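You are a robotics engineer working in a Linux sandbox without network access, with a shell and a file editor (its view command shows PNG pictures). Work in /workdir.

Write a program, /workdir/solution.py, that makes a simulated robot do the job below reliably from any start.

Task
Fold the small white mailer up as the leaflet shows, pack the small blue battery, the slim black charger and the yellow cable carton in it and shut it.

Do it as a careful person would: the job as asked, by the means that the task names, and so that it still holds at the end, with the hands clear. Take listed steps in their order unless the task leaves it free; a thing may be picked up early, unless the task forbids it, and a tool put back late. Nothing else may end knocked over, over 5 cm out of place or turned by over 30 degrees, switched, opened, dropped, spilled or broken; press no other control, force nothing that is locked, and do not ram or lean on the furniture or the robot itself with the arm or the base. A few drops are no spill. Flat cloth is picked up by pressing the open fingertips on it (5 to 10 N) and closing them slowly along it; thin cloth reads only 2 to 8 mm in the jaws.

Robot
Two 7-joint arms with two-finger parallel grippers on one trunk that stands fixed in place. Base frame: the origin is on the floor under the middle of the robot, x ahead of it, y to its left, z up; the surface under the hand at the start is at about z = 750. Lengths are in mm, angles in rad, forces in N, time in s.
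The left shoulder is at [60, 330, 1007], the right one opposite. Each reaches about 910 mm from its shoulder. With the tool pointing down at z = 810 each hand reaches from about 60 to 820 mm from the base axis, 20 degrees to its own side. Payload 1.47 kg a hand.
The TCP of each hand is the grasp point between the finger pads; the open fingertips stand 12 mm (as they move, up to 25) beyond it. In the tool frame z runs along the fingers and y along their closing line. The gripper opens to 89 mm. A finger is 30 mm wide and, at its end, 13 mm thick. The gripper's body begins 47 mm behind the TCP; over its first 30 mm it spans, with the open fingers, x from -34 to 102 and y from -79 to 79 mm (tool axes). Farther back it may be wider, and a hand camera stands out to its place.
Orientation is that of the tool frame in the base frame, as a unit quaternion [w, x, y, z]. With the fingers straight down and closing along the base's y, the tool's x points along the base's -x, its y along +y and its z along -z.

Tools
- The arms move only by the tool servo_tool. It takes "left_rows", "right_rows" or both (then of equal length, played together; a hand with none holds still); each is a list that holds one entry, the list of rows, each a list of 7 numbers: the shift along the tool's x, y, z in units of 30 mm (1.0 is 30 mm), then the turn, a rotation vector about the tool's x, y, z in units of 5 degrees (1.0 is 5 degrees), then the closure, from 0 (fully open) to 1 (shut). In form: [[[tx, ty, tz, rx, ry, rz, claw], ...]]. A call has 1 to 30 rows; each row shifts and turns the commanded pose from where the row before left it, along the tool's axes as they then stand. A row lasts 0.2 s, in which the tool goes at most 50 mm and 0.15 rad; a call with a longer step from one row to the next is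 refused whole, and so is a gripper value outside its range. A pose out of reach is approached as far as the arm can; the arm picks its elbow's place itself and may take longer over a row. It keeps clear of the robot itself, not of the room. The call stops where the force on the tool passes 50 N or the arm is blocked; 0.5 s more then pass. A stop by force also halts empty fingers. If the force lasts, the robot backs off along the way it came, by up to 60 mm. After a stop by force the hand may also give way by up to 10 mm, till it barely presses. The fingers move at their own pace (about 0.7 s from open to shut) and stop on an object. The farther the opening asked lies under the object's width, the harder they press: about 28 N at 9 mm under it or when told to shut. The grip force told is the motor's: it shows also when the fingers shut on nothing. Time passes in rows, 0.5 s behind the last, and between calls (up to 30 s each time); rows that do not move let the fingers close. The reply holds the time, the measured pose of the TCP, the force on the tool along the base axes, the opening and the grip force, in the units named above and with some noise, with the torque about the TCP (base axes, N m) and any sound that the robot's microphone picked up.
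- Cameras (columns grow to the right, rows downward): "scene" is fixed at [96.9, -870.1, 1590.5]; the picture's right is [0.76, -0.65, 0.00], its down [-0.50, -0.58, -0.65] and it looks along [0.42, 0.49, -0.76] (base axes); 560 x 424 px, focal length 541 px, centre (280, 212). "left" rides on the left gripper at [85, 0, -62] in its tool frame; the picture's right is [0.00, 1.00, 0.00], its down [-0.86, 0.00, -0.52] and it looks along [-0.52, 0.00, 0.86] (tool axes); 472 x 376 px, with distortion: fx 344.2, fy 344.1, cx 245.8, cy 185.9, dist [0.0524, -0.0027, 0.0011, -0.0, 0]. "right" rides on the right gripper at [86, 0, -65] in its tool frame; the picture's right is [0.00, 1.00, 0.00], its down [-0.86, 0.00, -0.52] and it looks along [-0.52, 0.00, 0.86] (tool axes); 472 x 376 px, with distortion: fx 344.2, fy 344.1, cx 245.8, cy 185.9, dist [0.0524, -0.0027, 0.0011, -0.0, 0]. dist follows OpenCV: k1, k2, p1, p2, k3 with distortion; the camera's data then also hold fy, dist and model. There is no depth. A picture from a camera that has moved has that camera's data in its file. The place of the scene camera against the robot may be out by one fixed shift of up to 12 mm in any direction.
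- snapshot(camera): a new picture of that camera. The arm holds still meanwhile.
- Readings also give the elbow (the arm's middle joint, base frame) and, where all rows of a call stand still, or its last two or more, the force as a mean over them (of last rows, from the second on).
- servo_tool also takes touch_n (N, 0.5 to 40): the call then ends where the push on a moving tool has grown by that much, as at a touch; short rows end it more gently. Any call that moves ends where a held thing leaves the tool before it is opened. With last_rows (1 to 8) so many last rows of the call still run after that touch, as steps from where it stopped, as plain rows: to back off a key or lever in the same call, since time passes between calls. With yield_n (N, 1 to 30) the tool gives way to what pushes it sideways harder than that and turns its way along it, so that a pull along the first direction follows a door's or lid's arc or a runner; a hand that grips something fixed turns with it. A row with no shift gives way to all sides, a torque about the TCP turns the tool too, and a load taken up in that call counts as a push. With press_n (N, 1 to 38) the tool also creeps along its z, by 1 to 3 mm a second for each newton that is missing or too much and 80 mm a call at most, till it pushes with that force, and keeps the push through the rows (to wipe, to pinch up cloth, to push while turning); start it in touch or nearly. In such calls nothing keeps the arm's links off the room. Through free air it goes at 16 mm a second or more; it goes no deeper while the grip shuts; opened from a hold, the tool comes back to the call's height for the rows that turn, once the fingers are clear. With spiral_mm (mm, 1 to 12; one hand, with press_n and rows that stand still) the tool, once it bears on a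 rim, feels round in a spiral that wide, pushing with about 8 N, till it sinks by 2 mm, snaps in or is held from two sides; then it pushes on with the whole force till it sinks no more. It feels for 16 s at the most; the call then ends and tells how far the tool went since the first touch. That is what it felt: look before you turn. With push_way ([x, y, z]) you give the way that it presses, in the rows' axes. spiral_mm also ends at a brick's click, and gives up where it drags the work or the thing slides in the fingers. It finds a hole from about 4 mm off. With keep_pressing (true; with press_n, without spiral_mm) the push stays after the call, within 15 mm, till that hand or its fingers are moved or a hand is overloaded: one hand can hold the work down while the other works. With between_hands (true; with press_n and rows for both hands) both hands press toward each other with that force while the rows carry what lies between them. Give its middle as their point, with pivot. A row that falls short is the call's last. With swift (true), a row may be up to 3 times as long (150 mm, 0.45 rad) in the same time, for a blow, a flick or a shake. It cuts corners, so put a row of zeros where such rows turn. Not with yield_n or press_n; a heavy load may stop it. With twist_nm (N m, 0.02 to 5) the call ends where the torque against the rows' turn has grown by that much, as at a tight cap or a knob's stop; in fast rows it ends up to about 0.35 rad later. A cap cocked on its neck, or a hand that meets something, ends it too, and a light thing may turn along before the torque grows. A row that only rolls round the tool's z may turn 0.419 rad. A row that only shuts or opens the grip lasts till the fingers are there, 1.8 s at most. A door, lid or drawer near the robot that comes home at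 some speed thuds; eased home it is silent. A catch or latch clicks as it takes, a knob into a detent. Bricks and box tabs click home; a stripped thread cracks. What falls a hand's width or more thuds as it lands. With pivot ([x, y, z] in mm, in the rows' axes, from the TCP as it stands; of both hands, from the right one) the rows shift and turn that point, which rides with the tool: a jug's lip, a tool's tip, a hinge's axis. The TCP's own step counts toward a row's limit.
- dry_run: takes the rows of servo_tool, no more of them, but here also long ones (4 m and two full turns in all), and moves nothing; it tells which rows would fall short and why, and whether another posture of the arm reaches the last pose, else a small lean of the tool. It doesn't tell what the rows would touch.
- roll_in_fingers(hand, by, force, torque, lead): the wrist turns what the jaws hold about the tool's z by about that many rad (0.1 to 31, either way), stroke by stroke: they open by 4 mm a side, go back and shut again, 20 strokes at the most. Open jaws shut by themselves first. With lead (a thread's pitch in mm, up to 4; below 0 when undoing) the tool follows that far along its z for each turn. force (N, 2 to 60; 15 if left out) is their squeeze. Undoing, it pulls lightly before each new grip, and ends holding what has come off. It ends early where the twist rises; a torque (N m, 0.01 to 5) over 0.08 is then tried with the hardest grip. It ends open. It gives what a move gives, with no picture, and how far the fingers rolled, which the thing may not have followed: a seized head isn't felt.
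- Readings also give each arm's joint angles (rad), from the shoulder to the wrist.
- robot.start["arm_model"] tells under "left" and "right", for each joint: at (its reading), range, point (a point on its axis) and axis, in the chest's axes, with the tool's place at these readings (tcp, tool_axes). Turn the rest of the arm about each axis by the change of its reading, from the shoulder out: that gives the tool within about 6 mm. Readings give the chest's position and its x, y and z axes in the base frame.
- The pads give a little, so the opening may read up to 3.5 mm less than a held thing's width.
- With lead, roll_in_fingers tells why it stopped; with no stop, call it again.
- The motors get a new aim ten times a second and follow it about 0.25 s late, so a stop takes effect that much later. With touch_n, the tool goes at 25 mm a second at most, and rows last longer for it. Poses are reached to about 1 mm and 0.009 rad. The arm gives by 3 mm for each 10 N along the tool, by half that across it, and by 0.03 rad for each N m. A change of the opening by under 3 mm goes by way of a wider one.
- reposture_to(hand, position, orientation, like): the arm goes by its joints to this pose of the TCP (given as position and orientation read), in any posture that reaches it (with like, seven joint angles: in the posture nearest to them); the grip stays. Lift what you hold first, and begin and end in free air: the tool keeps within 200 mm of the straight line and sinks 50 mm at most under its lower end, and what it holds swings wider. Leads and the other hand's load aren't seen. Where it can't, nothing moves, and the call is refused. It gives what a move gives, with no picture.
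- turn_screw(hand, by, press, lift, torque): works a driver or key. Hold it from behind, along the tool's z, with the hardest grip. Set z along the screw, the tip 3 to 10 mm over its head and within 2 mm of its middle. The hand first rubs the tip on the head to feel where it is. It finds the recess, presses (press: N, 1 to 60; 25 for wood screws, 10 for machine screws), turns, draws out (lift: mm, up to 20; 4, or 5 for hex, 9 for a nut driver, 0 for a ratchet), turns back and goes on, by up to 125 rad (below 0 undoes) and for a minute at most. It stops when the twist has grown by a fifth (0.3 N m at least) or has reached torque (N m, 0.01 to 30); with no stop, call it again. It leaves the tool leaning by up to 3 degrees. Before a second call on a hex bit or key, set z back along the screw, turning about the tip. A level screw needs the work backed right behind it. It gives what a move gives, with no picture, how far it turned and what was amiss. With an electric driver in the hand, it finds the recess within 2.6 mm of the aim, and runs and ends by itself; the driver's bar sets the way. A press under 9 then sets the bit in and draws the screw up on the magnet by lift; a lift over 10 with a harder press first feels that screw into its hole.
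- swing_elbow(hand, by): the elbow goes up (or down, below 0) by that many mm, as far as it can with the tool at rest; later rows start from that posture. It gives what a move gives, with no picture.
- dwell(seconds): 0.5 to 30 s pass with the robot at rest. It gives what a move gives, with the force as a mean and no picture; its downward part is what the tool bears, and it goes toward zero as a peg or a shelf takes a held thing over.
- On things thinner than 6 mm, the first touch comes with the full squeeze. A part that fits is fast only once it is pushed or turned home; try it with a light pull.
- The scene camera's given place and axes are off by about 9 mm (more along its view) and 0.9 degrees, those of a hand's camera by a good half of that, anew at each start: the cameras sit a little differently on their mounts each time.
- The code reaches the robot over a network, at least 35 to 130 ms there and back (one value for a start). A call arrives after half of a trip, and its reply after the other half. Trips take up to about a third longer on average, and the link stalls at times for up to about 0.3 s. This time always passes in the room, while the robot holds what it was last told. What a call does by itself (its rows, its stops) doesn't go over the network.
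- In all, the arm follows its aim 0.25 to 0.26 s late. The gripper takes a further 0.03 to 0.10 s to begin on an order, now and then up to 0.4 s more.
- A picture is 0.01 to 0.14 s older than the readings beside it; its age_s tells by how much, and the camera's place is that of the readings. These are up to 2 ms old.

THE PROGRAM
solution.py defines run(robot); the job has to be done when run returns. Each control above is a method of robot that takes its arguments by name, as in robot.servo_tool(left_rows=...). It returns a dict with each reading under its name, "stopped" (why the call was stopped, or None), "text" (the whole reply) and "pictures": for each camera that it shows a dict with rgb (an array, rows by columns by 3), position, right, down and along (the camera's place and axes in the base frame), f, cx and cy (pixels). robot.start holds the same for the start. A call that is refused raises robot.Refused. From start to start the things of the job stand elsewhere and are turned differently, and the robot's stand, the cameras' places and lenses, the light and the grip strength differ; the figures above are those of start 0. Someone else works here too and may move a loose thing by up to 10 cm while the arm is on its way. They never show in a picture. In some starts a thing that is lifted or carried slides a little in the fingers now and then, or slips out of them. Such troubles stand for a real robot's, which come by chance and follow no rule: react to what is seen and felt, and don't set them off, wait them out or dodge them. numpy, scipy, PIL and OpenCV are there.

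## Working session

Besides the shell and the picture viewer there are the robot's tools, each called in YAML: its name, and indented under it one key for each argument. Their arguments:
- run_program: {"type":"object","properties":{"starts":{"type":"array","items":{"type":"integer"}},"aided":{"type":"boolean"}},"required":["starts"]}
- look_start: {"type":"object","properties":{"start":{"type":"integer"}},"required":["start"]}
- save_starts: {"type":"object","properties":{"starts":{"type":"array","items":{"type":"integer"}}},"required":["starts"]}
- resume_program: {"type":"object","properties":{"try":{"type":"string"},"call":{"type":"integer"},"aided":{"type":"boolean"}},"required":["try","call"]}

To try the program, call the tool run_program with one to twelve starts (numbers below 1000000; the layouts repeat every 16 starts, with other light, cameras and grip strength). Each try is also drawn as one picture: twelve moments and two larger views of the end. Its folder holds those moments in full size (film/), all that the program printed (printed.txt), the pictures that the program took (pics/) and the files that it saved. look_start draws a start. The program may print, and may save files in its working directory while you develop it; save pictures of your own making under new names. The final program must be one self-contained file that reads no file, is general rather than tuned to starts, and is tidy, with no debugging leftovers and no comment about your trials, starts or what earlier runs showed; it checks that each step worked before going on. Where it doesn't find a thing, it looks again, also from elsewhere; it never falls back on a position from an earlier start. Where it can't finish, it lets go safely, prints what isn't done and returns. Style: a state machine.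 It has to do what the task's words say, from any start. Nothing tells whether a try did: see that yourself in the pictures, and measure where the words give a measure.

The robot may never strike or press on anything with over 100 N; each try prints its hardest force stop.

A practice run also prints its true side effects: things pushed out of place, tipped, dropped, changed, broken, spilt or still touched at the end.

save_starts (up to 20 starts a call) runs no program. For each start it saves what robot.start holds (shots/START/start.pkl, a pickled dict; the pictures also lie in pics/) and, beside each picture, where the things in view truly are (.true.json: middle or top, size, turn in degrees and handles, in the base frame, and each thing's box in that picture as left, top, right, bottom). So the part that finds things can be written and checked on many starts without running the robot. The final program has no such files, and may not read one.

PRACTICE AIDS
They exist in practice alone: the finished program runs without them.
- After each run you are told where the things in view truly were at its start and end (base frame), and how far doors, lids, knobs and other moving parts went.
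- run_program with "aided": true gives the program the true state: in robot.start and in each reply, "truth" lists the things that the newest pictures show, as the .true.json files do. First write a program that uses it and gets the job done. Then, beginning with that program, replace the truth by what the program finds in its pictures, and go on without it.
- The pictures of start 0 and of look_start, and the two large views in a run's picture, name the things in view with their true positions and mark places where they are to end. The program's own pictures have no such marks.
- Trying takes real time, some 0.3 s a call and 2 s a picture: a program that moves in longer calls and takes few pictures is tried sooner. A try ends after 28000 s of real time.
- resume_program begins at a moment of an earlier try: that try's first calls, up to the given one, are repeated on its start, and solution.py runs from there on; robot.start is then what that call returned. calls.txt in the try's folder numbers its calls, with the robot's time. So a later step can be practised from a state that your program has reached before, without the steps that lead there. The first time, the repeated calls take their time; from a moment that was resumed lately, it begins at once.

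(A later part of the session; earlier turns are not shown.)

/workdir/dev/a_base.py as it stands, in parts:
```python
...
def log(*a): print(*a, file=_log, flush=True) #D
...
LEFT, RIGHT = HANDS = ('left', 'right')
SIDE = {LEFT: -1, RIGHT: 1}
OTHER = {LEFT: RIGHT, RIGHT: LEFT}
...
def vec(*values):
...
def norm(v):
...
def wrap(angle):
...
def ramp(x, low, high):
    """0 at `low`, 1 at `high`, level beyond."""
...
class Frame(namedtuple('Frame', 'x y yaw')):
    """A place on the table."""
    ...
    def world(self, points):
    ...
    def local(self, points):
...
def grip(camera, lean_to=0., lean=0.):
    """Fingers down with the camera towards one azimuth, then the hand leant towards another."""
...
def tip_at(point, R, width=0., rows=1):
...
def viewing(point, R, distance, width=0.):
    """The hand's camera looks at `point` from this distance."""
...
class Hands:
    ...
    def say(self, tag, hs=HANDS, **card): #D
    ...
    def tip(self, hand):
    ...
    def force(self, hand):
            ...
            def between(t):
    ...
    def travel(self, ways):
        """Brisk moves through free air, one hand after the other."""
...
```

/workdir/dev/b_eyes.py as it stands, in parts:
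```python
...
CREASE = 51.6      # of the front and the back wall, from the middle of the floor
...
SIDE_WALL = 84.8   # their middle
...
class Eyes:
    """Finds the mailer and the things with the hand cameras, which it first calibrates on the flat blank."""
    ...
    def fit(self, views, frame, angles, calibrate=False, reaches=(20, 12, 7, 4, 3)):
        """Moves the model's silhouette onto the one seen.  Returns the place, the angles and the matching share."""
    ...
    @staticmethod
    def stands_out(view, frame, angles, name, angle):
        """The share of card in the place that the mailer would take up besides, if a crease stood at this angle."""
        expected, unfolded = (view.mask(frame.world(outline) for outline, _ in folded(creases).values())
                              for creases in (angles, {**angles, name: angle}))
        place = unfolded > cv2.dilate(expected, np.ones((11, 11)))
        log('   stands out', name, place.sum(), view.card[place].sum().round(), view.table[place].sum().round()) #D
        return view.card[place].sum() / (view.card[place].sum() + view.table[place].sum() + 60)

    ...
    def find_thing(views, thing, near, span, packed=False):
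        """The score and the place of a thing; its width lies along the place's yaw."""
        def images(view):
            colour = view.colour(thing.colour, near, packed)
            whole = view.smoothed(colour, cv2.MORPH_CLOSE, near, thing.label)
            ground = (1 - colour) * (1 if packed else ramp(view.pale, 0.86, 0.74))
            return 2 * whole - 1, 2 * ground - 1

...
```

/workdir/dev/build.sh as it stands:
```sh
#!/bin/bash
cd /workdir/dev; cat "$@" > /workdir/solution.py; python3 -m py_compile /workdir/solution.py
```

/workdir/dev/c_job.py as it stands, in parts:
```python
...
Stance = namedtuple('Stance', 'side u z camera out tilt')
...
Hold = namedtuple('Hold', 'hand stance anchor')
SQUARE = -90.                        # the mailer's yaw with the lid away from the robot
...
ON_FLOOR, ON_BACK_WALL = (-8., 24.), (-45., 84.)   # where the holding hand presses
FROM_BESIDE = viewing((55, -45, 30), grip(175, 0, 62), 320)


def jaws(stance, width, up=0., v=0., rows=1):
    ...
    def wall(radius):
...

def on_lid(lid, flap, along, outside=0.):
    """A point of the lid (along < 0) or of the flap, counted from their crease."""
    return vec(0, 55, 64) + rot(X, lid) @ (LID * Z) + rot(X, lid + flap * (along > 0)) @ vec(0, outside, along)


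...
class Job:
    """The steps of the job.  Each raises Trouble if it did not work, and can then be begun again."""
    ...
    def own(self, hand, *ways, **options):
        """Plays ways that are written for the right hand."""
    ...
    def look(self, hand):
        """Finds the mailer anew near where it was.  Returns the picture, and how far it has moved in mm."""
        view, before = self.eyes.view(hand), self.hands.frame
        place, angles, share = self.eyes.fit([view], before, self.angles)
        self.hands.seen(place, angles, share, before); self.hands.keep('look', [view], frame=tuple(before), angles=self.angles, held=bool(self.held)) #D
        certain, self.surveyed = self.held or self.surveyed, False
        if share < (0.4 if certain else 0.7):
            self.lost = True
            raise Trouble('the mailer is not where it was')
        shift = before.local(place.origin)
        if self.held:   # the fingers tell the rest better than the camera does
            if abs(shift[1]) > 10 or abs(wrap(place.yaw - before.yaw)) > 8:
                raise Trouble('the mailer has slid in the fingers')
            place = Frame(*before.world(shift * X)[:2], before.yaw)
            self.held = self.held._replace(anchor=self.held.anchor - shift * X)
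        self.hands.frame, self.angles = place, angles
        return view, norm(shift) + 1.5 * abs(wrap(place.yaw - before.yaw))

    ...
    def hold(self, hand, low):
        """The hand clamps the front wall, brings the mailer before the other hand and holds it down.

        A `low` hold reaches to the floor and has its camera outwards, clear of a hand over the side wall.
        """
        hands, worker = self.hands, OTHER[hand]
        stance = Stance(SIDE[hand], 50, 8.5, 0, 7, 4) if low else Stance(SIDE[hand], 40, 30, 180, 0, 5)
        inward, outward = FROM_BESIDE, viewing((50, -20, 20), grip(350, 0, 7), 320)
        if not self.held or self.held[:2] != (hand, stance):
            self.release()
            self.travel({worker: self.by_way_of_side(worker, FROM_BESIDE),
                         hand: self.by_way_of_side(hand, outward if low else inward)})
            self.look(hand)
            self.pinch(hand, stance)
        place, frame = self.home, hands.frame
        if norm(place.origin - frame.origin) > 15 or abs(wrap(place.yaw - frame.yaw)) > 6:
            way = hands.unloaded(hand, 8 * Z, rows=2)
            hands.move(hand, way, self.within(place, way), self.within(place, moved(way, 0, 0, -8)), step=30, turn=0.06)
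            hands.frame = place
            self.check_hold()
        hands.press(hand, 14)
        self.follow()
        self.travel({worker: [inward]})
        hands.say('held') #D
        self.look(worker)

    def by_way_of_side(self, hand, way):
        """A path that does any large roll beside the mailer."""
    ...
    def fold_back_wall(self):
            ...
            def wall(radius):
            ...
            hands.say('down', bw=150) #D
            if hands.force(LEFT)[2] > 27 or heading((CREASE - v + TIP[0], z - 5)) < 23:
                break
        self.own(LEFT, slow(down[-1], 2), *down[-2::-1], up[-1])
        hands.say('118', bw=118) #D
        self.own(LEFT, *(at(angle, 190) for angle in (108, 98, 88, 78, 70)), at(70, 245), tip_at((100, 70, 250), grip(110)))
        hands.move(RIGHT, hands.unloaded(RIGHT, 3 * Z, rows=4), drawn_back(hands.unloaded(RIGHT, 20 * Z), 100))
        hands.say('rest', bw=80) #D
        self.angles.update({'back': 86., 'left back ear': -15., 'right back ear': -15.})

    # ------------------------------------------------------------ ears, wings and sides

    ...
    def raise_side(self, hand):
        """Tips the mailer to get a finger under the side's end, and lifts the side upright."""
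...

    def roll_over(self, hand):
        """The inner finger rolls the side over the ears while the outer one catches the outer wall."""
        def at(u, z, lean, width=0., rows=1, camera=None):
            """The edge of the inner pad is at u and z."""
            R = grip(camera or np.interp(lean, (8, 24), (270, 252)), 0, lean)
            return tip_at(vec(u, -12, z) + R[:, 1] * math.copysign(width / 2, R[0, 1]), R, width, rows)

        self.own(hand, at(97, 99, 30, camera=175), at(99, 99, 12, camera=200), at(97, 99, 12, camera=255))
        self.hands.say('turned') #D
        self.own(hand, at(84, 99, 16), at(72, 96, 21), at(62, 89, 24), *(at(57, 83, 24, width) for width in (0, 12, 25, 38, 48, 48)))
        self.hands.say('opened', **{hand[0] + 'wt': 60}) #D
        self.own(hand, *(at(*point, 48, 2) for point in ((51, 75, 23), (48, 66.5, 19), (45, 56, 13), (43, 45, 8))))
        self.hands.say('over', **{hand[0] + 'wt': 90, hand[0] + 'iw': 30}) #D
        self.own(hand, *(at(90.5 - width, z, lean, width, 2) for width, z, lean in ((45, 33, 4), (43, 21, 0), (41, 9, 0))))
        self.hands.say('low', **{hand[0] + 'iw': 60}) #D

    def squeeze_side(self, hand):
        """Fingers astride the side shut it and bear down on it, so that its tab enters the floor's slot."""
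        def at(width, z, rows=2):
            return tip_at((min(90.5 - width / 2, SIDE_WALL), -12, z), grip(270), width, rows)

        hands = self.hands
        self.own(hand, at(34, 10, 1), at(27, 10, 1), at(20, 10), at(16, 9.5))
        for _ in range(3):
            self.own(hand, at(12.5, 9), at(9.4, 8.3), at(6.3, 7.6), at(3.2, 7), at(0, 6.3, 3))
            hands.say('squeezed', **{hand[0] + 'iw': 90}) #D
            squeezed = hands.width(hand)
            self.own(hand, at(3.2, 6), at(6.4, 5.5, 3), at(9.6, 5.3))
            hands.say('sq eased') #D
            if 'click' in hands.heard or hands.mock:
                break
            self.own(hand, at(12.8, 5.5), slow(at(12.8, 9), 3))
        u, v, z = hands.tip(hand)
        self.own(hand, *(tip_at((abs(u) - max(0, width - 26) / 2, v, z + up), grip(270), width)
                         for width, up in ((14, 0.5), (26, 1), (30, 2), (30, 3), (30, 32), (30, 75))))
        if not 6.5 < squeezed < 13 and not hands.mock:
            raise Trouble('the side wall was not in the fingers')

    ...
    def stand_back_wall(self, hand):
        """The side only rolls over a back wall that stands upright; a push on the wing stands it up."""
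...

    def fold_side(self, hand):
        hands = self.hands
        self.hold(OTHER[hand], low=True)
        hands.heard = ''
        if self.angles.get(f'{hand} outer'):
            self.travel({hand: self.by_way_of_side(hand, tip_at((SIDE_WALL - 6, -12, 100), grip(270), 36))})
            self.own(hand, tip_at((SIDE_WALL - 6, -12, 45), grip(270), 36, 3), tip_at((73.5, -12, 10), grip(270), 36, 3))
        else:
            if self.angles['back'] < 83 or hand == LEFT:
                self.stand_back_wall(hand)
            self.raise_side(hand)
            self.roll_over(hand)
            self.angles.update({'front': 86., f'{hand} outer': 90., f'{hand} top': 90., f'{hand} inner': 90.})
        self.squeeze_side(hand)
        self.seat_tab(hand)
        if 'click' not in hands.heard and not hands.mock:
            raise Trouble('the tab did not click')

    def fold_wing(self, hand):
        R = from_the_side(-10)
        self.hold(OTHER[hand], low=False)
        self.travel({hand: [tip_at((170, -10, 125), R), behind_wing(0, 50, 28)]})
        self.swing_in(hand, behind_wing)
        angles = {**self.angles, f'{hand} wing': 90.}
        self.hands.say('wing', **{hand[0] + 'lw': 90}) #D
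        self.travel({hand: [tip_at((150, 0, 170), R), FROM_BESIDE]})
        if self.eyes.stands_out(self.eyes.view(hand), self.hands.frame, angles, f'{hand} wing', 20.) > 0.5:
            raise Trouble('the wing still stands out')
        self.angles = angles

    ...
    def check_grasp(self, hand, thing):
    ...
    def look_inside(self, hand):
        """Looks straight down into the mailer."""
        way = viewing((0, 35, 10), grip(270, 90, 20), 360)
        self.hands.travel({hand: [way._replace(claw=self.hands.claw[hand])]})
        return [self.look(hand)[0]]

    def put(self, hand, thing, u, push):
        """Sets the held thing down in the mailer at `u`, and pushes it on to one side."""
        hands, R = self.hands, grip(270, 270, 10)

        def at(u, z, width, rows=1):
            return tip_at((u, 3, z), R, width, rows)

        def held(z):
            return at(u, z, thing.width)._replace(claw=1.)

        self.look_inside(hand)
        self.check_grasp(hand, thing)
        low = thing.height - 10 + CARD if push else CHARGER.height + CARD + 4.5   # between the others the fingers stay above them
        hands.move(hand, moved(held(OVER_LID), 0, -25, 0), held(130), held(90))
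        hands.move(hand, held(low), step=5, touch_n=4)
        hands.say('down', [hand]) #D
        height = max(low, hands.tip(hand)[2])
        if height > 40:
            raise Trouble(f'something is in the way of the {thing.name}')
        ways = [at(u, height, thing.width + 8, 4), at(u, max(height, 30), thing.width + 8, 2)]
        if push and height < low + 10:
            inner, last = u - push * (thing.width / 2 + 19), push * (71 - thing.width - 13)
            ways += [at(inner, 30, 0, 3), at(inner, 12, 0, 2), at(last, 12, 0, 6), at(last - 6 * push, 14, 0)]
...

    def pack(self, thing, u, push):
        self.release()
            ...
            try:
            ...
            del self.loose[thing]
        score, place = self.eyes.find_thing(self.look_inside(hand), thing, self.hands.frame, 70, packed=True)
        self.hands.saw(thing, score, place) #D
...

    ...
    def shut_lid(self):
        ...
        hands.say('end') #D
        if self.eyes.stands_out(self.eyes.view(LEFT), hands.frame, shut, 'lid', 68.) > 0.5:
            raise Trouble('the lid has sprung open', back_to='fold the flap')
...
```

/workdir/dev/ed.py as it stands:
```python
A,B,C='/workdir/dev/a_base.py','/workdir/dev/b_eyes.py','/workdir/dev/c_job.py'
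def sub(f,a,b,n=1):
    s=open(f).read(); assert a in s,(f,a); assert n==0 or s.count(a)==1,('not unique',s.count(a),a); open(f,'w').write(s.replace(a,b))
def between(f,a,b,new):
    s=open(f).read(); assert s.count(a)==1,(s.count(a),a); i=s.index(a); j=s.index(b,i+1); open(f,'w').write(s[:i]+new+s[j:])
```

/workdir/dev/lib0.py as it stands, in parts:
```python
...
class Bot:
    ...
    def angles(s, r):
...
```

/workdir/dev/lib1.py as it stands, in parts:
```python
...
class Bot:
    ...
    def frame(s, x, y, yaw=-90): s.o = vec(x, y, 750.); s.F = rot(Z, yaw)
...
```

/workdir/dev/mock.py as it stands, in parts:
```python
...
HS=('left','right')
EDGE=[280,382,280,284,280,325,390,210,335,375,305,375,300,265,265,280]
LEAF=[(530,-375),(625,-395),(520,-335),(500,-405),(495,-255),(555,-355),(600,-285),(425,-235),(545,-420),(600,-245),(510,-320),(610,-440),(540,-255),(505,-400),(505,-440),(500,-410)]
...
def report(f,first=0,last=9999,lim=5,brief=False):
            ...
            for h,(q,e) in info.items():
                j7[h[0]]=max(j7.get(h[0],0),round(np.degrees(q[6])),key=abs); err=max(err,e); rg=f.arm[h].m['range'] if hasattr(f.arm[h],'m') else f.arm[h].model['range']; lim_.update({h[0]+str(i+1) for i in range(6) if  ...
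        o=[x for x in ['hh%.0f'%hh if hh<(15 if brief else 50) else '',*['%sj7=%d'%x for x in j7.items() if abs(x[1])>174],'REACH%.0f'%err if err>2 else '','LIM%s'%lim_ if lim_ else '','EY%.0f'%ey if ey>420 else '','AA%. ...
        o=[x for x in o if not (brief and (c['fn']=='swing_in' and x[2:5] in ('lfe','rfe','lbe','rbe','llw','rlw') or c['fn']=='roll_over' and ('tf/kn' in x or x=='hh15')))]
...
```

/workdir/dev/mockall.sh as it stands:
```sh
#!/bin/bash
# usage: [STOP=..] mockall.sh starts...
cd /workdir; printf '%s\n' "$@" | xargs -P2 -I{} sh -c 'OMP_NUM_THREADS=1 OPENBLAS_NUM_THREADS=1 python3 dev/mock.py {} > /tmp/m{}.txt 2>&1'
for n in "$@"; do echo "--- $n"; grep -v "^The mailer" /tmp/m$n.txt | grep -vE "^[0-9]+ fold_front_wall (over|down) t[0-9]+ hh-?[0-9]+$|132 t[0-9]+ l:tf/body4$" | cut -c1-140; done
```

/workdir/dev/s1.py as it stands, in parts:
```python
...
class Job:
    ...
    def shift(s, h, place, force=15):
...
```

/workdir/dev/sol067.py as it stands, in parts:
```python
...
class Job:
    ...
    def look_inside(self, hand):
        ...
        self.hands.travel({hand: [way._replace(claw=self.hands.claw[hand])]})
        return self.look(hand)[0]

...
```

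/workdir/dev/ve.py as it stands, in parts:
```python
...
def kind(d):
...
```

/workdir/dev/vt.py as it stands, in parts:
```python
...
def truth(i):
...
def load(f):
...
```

```bash
cd /workdir; cat > dev/vb.py <<'E'
import sys; exec(open('/workdir/dev/ve.py').read().split("def one")[0])
def one(f):
    d=load(f); e=Eyes(None); v=d['views'][0]; e.mount[v.hand]=v.mount; fr=Frame(*d['frame'])
    if 'true' not in d or norm(fr.origin-d['true'].origin)>12: return None
    a=d['angles']
    if a.get('back')==80: a['back']=86.
    if a.get('right outer'): a.update(back=85.,front=86.,lid=a['lid'] if a.get('flap') else 1.,tipped=0.)
    pl,an,sh=e.fit([v],fr,a); t=d['true']; eye=t.local(v.eye)
    return kind(d)+' '+v.hand[0]+(' held' if d['held'] else ''),f[14:],sh,*t.local(pl.origin)[:2],wrap(pl.yaw-t.yaw),*eye,e.last['grow']
cv2.setNumThreads(1); R=[r for r in Pool(2).map(one,sorted(glob.glob('/workdir/runs/'+sys.argv[1]+'/look_*.pkl'))) if r]
for k in sorted({r[0] for r in R}):
    a=np.array([x[2:] for x in R if x[0]==k])
    if len(a)>3: print(f'{k:20}{len(a):3} share {a[:,0].mean():.2f} {a[:,0].min():.2f} mean',a[:,1:4].mean(0).round(1),'sd',a[:,1:4].std(0).round(1),'eye',a[:,4:7].mean(0).round(),'grow %.2f'%a[:,7].mean())
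a=np.array([x[2:] for x in R])
for i in (0,1):
    A=np.c_[a[:,4+i]/a[:,6],np.ones(len(a))]; c=np.linalg.lstsq(A,a[:,1+i],rcond=None)[0]; print('uv'[i],c.round(2),a[:,1+i].std().round(2),(a[:,1+i]-A@c).std().round(2))
E
OMP_NUM_THREADS=1 python3 dev/vb.py '06[78]*'
```

```text
box/out l             4 share 0.84 0.79 mean [-0.8  0.2  0.1] sd [0.6 1.1 0.3] eye [-256.  -50.  279.] grow -0.06
box/out l held       13 share 0.89 0.82 mean [0.5 1.1 0. ] sd [1.2 1.3 0.5] eye [-213.   -2.  305.] grow -0.23
box/out r            13 share 0.92 0.89 mean [-1.   1.   0.3] sd [0.9 0.9 0.4] eye [213.  -0. 306.] grow -0.37
box/out r held        4 share 0.86 0.83 mean [-1.8  1.7  0.6] sd [0.2 0.4 0.3] eye [220. -27. 301.] grow -0.28
box/top l            30 share 0.88 0.63 mean [ 0.9 -2.1  0.2] sd [0.8 3.8 0.3] eye [  1. -37. 364.] grow -0.15
box/top r            60 share 0.92 0.84 mean [-0.5 -1.   0.3] sd [0.7 1.7 0.3] eye [ -1. -37. 364.] grow -0.32
flat l               20 share 0.91 0.82 mean [-0.8  0.2  0.2] sd [1.1 1.  0.2] eye [-33.   1. 288.] grow -0.15
flat r               16 share 0.92 0.78 mean [1.2 0.3 0.2] sd [1.6 1.4 0.3] eye [ 41. -20. 284.] grow -0.32
front l              10 share 0.91 0.78 mean [0.9 0.5 0.2] sd [1.2 1.7 0.5] eye [ 11.  -8. 304.] grow -0.14
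front r               8 share 0.89 0.77 mean [-1.1  0.7  0.2] sd [1.1 1.  0.3] eye [-56. -19. 302.] grow -0.33
lid19 l              18 share 0.91 0.84 mean [0.2 0.1 0.2] sd [1.4 1.1 0.3] eye [-176.   73.  301.] grow -0.10
shut/top l            7 share 0.98 0.91 mean [ 0.2 -3.7 -0.3] sd [0.8 2.2 0.2] eye [ 32.  15. 369.] grow -0.05
side1/out l          16 share 0.84 0.75 mean [-0.6 -0.1  0. ] sd [1.4 2.  0.6] eye [-248.  -48.  272.] grow 0.03
side1/out l held      4 share 0.89 0.88 mean [1.8 0.5 0.2] sd [0.2 0.3 0.2] eye [-217.  -29.  299.] grow 0.01
side1/out r           4 share 0.87 0.87 mean [-0.3 -2.9  0.1] sd [0.3 0.3 0.2] eye [252. -50. 267.] grow 0.24
side1/out r held     16 share 0.91 0.88 mean [-1.8  0.5  0.4] sd [1.  0.8 0.3] eye [212.  -6. 305.] grow -0.07
tip l                17 share 0.95 0.88 mean [ 0.4 -2.8  0.1] sd [1.2 0.8 0.3] eye [-175.   69.  301.] grow -0.21
walls/out l          18 share 0.82 0.54 mean [0.7 0.8 0.1] sd [1.7 1.  0.3] eye [-215.   -3.  306.] grow -0.10
walls/out l held     41 share 0.91 0.75 mean [1.6 1.4 0.1] sd [0.8 1.  0.3] eye [-214.  -11.  306.] grow -0.03
walls/out r          22 share 0.91 0.78 mean [-0.8 -1.  -0.1] sd [1.2 0.8 0.3] eye [246. -49. 271.] grow 0.23
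walls/out r held     18 share 0.87 0.76 mean [-2.8  1.3  0.1] sd [0.9 1.  0.3] eye [214.  -9. 305.] grow -0.13
wing/out l           13 share 0.90 0.84 mean [ 0.2  0.8 -0.3] sd [1.  1.5 0.4] eye [-213.   -3.  305.] grow -0.30
wing/out l held       8 share 0.88 0.81 mean [-0.4  0.6 -0.2] sd [0.9 0.8 0.4] eye [-211.   13.  307.] grow -0.18
wing/out r held      34 share 0.92 0.82 mean [-1.5  0.7  0.1] sd [0.8 0.9 0.3] eye [211.   3. 306.] grow -0.14
u [-1.27 -0.27] 1.54 1.35
v [ 0.93 -0.05] 2.02 2.02
```

```bash
cd /workdir; cp solution.py dev/sol068.py; PYTHONPATH=dev python3 - <<'E'
from ed import *
sub(C,"""            place = Frame(*before.world(shift * X)[:2], before.yaw)
            self.held = self.held._replace(anchor=self.held.anchor - shift * X)
        self.hands.frame, self.angles = place, angles
""","""            along = (shift[0] + SIDE[hand] * SIDE_VIEW_ERROR) * X
            place = Frame(*before.world(along)[:2], before.yaw)
            self.held = self.held._replace(anchor=self.held.anchor - along)
        self.hands.frame = place
        if not self.angles.get('left outer'):   # after that the walls stand firm
            self.angles = angles
""")
sub(C,"""FROM_BESIDE = viewing((55, -45, 30), grip(175, 0, 62), 320)
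""","""FROM_BESIDE = viewing((55, -45, 30), grip(175, 0, 62), 320)
SIDE_VIEW_ERROR = 1.8                # from there the mailer seems that much further off than it is
""")
sub(C,"""        self.angles.update({'back': 86., 'left back ear': -15., 'right back ear': -15.})
""","""        self.angles.update({'back': 86., 'left back ear': -15., 'right back ear': -15.})
        self.home = self.home._replace(x=max(self.home.x, 392.))   # hands that work from the side need that much room
""")
sub(C,"""            self.angles.update({'front': 86., f'{hand} outer': 90., f'{hand} top': 90., f'{hand} inner': 90.})
""","""            self.angles.update({'front': 86., f'{hand} outer': 90., f'{hand} top': 90., f'{hand} inner': 90.})
""")
between(C,"    def roll_over(self, hand):","    def squeeze_side",'''    def roll_over(self, hand):
        """The inner finger rolls the raised side over the ears while the outer one catches the outer wall."""
        self.own(hand, over_side(97, 99, 30, camera=175), over_side(99, 99, 12, camera=200), over_side(97, 99, 12, camera=255))
        self.hands.say('turned') #D
        self.own(hand, over_side(84, 99, 16), over_side(72, 96, 21), over_side(62, 89, 24),
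                 *(over_side(57, 83, 24, width) for width in (0, 12, 25, 38, 48, 48)), over_side(51, 75, 23, 48, 2))
        self.hands.say('opened', **{hand[0] + 'wt': 60}) #D

    def catch_side(self, hand):
        """Wide open fingers take up a side that was rolled over and has sprung out again."""
        self.travel({hand: self.by_way_of_side(hand, over_side(140, 135, 50, 80))})
        self.own(hand, over_side(100, 97, 50, 80), over_side(89, 97, 50, 80))
        self.hands.say('beside') #D
        self.own(hand, over_side(66, 99, 50, 80, 3), over_side(46, 101, 50, 80, 3))
        self.hands.say('caught', **{hand[0] + 'wt': 60}) #D
        self.own(hand, over_side(42, 90, 38, 66, 3), over_side(48, 76, 26, 52, 3))
        self.hands.say('opened') #D

    def lower_inner_wall(self, hand):
        self.own(hand, *(over_side(*point, 48, 2) for point in ((48, 66.5, 19), (45, 56, 13), (43, 45, 8))))
        self.hands.say('over', **{hand[0] + 'wt': 90, hand[0] + 'iw': 30}) #D
        self.own(hand, *(over_side(91 - width, z, lean, width, 2) for width, z, lean in ((45, 33, 4), (43, 21, 0), (41, 9, 0))))
        self.hands.say('low', **{hand[0] + 'iw': 60}) #D
        for outwards in (3, 5):
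            if self.hands.force(hand)[2] < 14:
                break
            self.own(hand, *(over_side(91 + outwards - width, z, 0, width, 3) for width, z in ((49, 32), (46, 20), (44, 9))))
            self.hands.say('low again') #D

''')
sub(C,"""def on_lid(lid""",'''def over_side(u, z, lean, width=0., rows=1, camera=None):
    """Fingers across a side wall, with the edge of the inner pad at u and z."""
    R = grip(camera or np.interp(lean, (8, 24), (270, 252)), 0, lean)
    return tip_at(vec(u, -12, z) + R[:, 1] * math.copysign(width / 2, R[0, 1]), R, width, rows)


def on_lid(lid''')
sub(C,"min(90.5 - width / 2, SIDE_WALL)","min(91 - width / 2, SIDE_WALL)")
between(C,"    def fold_side(self, hand):","        self.squeeze_side(hand)","""    def fold_side(self, hand):
        hands = self.hands
        view = self.hold(OTHER[hand], low=True)
        hands.heard = ''
        creases = [f'{hand} {name}' for name in ('outer', 'top', 'inner')]
        shut = {**self.angles, **dict.fromkeys(creases, 90.), 'front': 86., 'back': 86., 'lid': 1., 'tipped': 0.}
        if self.angles.get(creases[0]) and self.eyes.stands_out(view, hands.frame, shut, dict.fromkeys(creases, 0.)) < 0.4:
            self.catch_side(hand)
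        else:
            self.angles.update(dict.fromkeys(creases, 0.))
            if self.angles['back'] < 83 or hand == LEFT:
                self.stand_back_wall(hand)
            self.raise_side(hand)
            self.roll_over(hand)
        self.angles = shut
        self.lower_inner_wall(hand)
""")
sub(C,"""        hands.say('held') #D
        self.look(worker)
""","""        hands.say('held') #D
        return self.look(worker)[0]
""")
sub(C,"""        A `low` hold reaches to the floor and has its camera outwards, clear of a hand over the side wall.
""","""        A `low` hold reaches to the floor and has its camera outwards, clear of a hand over the side wall.
        Returns the other hand's picture.
""")
sub(C,"angles, f'{hand} wing', 20.)","angles, {f'{hand} wing': 20.})")
sub(C,"shut, 'lid', 68.)","shut, {'lid': 68.})")
sub(B,"def stands_out(view, frame, angles, name, angle):","def stands_out(view, frame, angles, changes):")
sub(B,"if a crease stood at this angle.","if some creases stood otherwise.")
sub(B,"{**angles, name: angle}","{**angles, **changes}")
sub(B,"log('   stands out', name,","log('   stands out', list(changes)[0],")
sub(B,"ground = (1 - colour) * (1 if packed else ramp(view.pale, 0.86, 0.74))","ground = (1 - colour) * (ramp(view.pale, 0.86, 0.74) if span > 100 else 1)   # a wide search keeps to bare table")
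sub(C,"""        self.look_inside(hand)
        self.check_grasp(hand, thing)
""","""        before = hands.frame
        if self.look_inside(hand)[1] < 8:   # the held thing hides much, so only a clear change counts
            hands.frame = before
        self.check_grasp(hand, thing)
""")
sub(C,"return [self.look(hand)[0]]","return self.look(hand)")
sub(C,"self.eyes.find_thing(self.look_inside(hand), thing","self.eyes.find_thing(self.look_inside(hand)[:1], thing")
sub(C,"if height > 40:","if height > 48:")
sub(C,"inner, last = u - push * (thing.width / 2 + 19), push * (71 - thing.width - 13)","inner, last = u - push * (thing.width / 2 + 16), push * (60.5 - thing.width)")
E
grep -n "span > 100" dev/b_eyes.py; dev/build.sh a_base.py b_eyes.py c_job.py; python3 - <<'E'
import re
s=open('/workdir/dev/mock.py').read()
s=s.replace("j6=min(j6,q[5])","j6=min(j6,q[5]); j4=max(j4,q[3])").replace("sl=0\n","sl=0; j4=0\n").replace("'j6=%.2f'%j6 if j6<.1 else ''","'j6=%.2f'%j6 if j6<.15 else '','j4=%.2f'%j4 if j4>2.9 else ''")
s=s.replace("EDGE=[280,382,280,284,280,325,390,210,335,375,305,375,300,265,265,280]","EDGE=[280,380,280,280,280,330,380,228,332,380,280,380,332,230,278,280]")
open('/workdir/dev/mock.py','w').write(s)
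E
time dev/mockall.sh 7 14 13 15
```

```text
316:            ground = (1 - colour) * (ramp(view.pale, 0.86, 0.74) if span > 100 else 1)   # a wide search keeps to bare table
--- 7
calls 270 t 538 swings 34 max j1,j3 {'left': [62.0, 84.0, 166.0], 'right': [87.0, 37.0, 165.0]}
14 lever  t33 AA114
69 pinch  t132 j4=2.90
76 fold_ears  t142 LEAF2
77 swing_in round 0.0 t147 LEAF-24
78 swing_in ear t149 LEAF-10
79 fold_ears  t151 LEAF-20
80 swing_in round 0.0 t156 LEAF8
82 fold_ears  t159 LEAF-8
83 swing_in round 0.0 t163 LEAF-24
84 swing_in rest t166 LEAF-10
91 hold  t175 LEAF4
123 roll_over opened t240 lj7=-175
146 raise_side aloft t286 LEAF-0
147 raise_side  t287 LEAF6
237 fold_wing  t473 LEAF-3
238 swing_in round 0.0 t478 LEAF8
--- 14
calls 283 t 547 swings 38 max j1,j3 {'left': [60.0, 109.0, 165.0], 'right': [75.0, 86.0, 163.0]}
12 lever  t29 AA120
152 roll_over opened t294 rj7=-175
--- 13
calls 296 t 584 swings 43 max j1,j3 {'left': [60.0, 109.0, 165.0], 'right': [64.0, 86.0, 162.0]}
15 fold_front_wall  t38 ITEM-2
22 fold_front_wall  t49 hh-6
160 roll_over opened t306 rj7=-175
--- 15
calls 288 t 560 swings 41 max j1,j3 {'left': [66.0, 101.0, 166.0], 'right': [76.0, 103.0, 161.0]}
21 fold_front_wall  t44 hh5
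real	3m59.172s
user	7m6.257s
sys	0m0.745s
```

```bash
cd /workdir; PYTHONPATH=dev python3 - <<'E'
from ed import *
sub(C,"""        self.home = self.home._replace(x=max(self.home.x, 392.))   # hands that work from the side need that much room
""","""        x = max(self.home.x, 380.)   # for the hands that work from the side; further back it is safer on the left
        self.home = Frame(x, self.home.y + max(0., x - self.edge - 110), SQUARE)
""")
sub(C,"if norm(place.origin - frame.origin) > 15 or abs(wrap(place.yaw - frame.yaw)) > 6:","if norm(place.origin - frame.origin) > 15 or frame.x < 370 or abs(wrap(place.yaw - frame.yaw)) > 6:")
E
dev/build.sh a_base.py b_eyes.py c_job.py; STOP="pack the charger" dev/mockall.sh 7 15
cat > dev/x2.py <<'E'

def begin(robot, held=None, **angles):
    job = Job(robot); hands = job.hands
    for h in HANDS: job.eyes.view(h)
    t = hands.truth['small white mailer']; hands.frame = Frame(*t['centre'][:2], t['yaw']); job.home = Frame(max(380, hands.frame.x), hands.frame.y, SQUARE); job.edge = 280
    job.angles = angles
    if held: job.held = Hold(held, Stance(SIDE[held], 50, 8.5, 0, 7, 4), vec(hands.tip(held)[0], -CREASE - .6, 0))
    hands.say('begin')
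    return job

BOX = {'front': 86., 'back': 86., 'lid': 1., **{f'{h} {n}': 90. for h in HANDS for n in ('outer', 'top', 'inner', 'front ear', 'back ear')}}
def run(robot):
    job = begin(robot, **BOX)
    job.eyes.mount['left'][:] = [-0.3, -3.5, -9.8, 2.3, -0.2, 3.6]; job.eyes.mount['right'][:] = [2.8, 1.5, 5.4, 0.3, -1.2, 1.6]
    log('== go')
    job.fold_side(RIGHT)
E
sed -n '195,200p' runs/068_start32/calls.txt; dev/build.sh a_base.py b_eyes.py c_job.py x2.py
```

```text
--- 7
calls 161 t 314 swings 23 max j1,j3 {'left': [62.0, 79.0, 169.0], 'right': [87.0, 22.0, 165.0]}
14 lever  t33 AA114
69 pinch  t132 j4=2.90
76 fold_ears  t142 LEAF14
77 swing_in round 0.0 t147 LEAF12
78 swing_in ear t150 LEAF2
79 fold_ears  t151 LEAF7
82 fold_ears  t160 LEAF4
83 swing_in round 0.0 t164 LEAF12
84 swing_in rest t166 LEAF2
123 roll_over opened t240 lj7=-175
124 lower_inner_wall over t242 lj7=-175
140 pinch  t276 j4=2.91
141 pinch  t278 j4=2.94
142 pinch pinched t281 j4=2.96
143 hold  t282 j4=2.93
144 hold  t283 j4=2.93
146 raise_side aloft t286 j4=2.95
148 raise_side lifted t288 j4=2.95
149 raise_side  t289 j4=2.93
--- 15
calls 163 t 312 swings 22 max j1,j3 {'left': [66.0, 94.0, 166.0], 'right': [76.0, 62.0, 163.0]}
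21 fold_front_wall  t44 hh5
195 527.5 s servo_tool
196 529.7 s servo_tool
197 532.4 s servo_tool
198 534.0 s servo_tool
199 535.5 s servo_tool
200 537.1 s servo_tool
```

resume_program:
  try: "068_start32"
  call: 199
  aided: true

```text
start 32: the program crashed; ended at 488 s after 41 calls; force stops 0; side effects: spares mailer front is still touched; picture: runs/069_start32/film.png
truly, at the start (base frame, mm): small white mailer middle [433.0, -14.0, 751.0], turned -122.0 degrees; small blue battery middle [664.0, 162.0, 759.0], turned 31.0 degrees; small white mailer inside top [436.0, -17.0, 753.0], turned -122.0 degrees; slim black charger middle [604.0, -228.0, 758.0], turned -109.0 degrees; yellow cable carton middle [686.0, -320.0, 758.0], turned 59.0 degrees; small white mailer left front ear middle [420.0, 120.0, 751.0], turned to -0.0 degrees (shut 90.0, open 0.0); small white mailer left outer wall middle [496.0, 87.0, 751.0], turned to -0.0 degrees (shut 90.0, open 0.0); small white mailer left wall top middle [515.0, 117.0, 751.0], turned to -0.0 degrees (shut 90.0, open 0.0); small white mailer right lid wing middle [519.0, -186.0, 751.0], turned to 0.0 degrees (shut 90.0, open 0.0); small white mailer left inner wall middle [532.0, 146.0, 751.0], turned to -0.0 degrees (shut 90.0, open 0.0); small white mailer right back ear middle [445.0, -149.0, 751.0], turned to 0.0 degrees (shut 90.0, open 0.0); small white mailer front wall middle [362.0, 29.0, 751.0], turned to 0.0 degrees (shut 90.0, open 0.0); small white mailer left back ear middle [559.0, 34.0, 751.0], turned to 0.0 degrees (shut 90.0, open 0.0); small white mailer right wall top middle [351.0, -146.0, 751.0], turned to -0.0 degrees (shut 90.0, open 0.0); small white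 mailer right inner wall middle [333.0, -175.0, 751.0], turned to -0.0 degrees (shut 90.0, open 0.0); small white mailer right outer wall middle [369.0, -116.0, 751.0], turned to -0.0 degrees (shut 90.0, open 0.0)
truly, at the end (base frame, mm): small white mailer middle [380.0, -27.0, 752.0], turned -90.0 degrees; small blue battery middle [664.0, 162.0, 759.0], turned 31.0 degrees; small white mailer inside top [384.0, -27.0, 753.0], turned -90.0 degrees; slim black charger middle [604.0, -228.0, 758.0], turned -109.0 degrees; yellow cable carton middle [686.0, -320.0, 758.0], turned 59.0 degrees; small white mailer left front ear middle [348.0, 58.0, 783.0], turned to 89.4 degrees (shut 90.0, open 0.0); small white mailer front wall middle [326.0, -27.0, 783.0], turned to 85.2 degrees (shut 90.0, open 0.0); small white mailer left inner wall middle [379.0, 55.0, 783.0], turned to 85.8 degrees (shut 90.0, open 0.0); small white mailer left outer wall middle [379.0, 62.0, 783.0], turned to 89.5 degrees (shut 90.0, open 0.0); small white mailer left wall top middle [379.0, 59.0, 814.0], turned to 93.5 degrees (shut 90.0, open 0.0); small white mailer right lid wing middle [439.0, -126.0, 864.0], turned to 0.1 degrees (shut 90.0, open 0.0); small white mailer right wall top middle [380.0, -112.0, 814.0], turned to 94.0 degrees (shut 90.0, open 0.0); small white mailer left back ear middle [410.0, 59.0, 783.0], turned to 89.4 degrees (shut 90.0, open 0.0); small white mailer lid middle [439.0, -26.0, 864.0], turned to 0.7 degrees (shut 90.0, open 0.0); small white mailer tuck flap middle [443.0, -26.0, 942.0], turned to 1.0 degrees (shut 90.0, open 0.0); small white mailer right inner wall middle [380.0, -108.0, 783.0], turned to 85.3 degrees (shut 90.0, open 0.0)
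truly, parts that move: small white mailer left front ear turns from 90 (shut) to 0 (open) degrees: -0 at the start, -31 to 172 on the way, 89.4 at the end; small white mailer left outer wall turns from 90 (shut) to 0 (open) degrees: -0 at the start, -0 to 90.6 on the way, 89.5 at the end; small white mailer left wall top turns from 90 (shut) to 0 (open) degrees: -0 at the start, -0 to 96.2 on the way, 93.5 at the end; small white mailer right lid wing turns from 90 (shut) to 0 (open) degrees: 0 at the start, 0 to 0.1 on the way, 0.1 at the end; small white mailer left inner wall turns from 90 (shut) to 0 (open) degrees: -0 at the start, -0 to 107.7 on the way, 85.8 at the end; small white mailer right back ear turns from 90 (shut) to 0 (open) degrees: 0 at the start, -44.7 to 172 on the way, 90.1 at the end; small white mailer front wall turns from 90 (shut) to 0 (open) degrees: 0 at the start, 0 to 148.4 on the way, 85.2 at the end; small white mailer left back ear turns from 90 (shut) to 0 (open) degrees: 0 at the start, -44.7 to 172 on the way, 89.4 at the end
Traceback (most recent call last):
  File "solution.py", line 1792, in run
    job.fold_side(RIGHT)
    ~~~~~~~~~~~~~^^^^^^^
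  File "solution.py", line 1452, in fold_side
    raise Trouble('the tab did not click')
<run_path>.Trouble: the tab did not click
```

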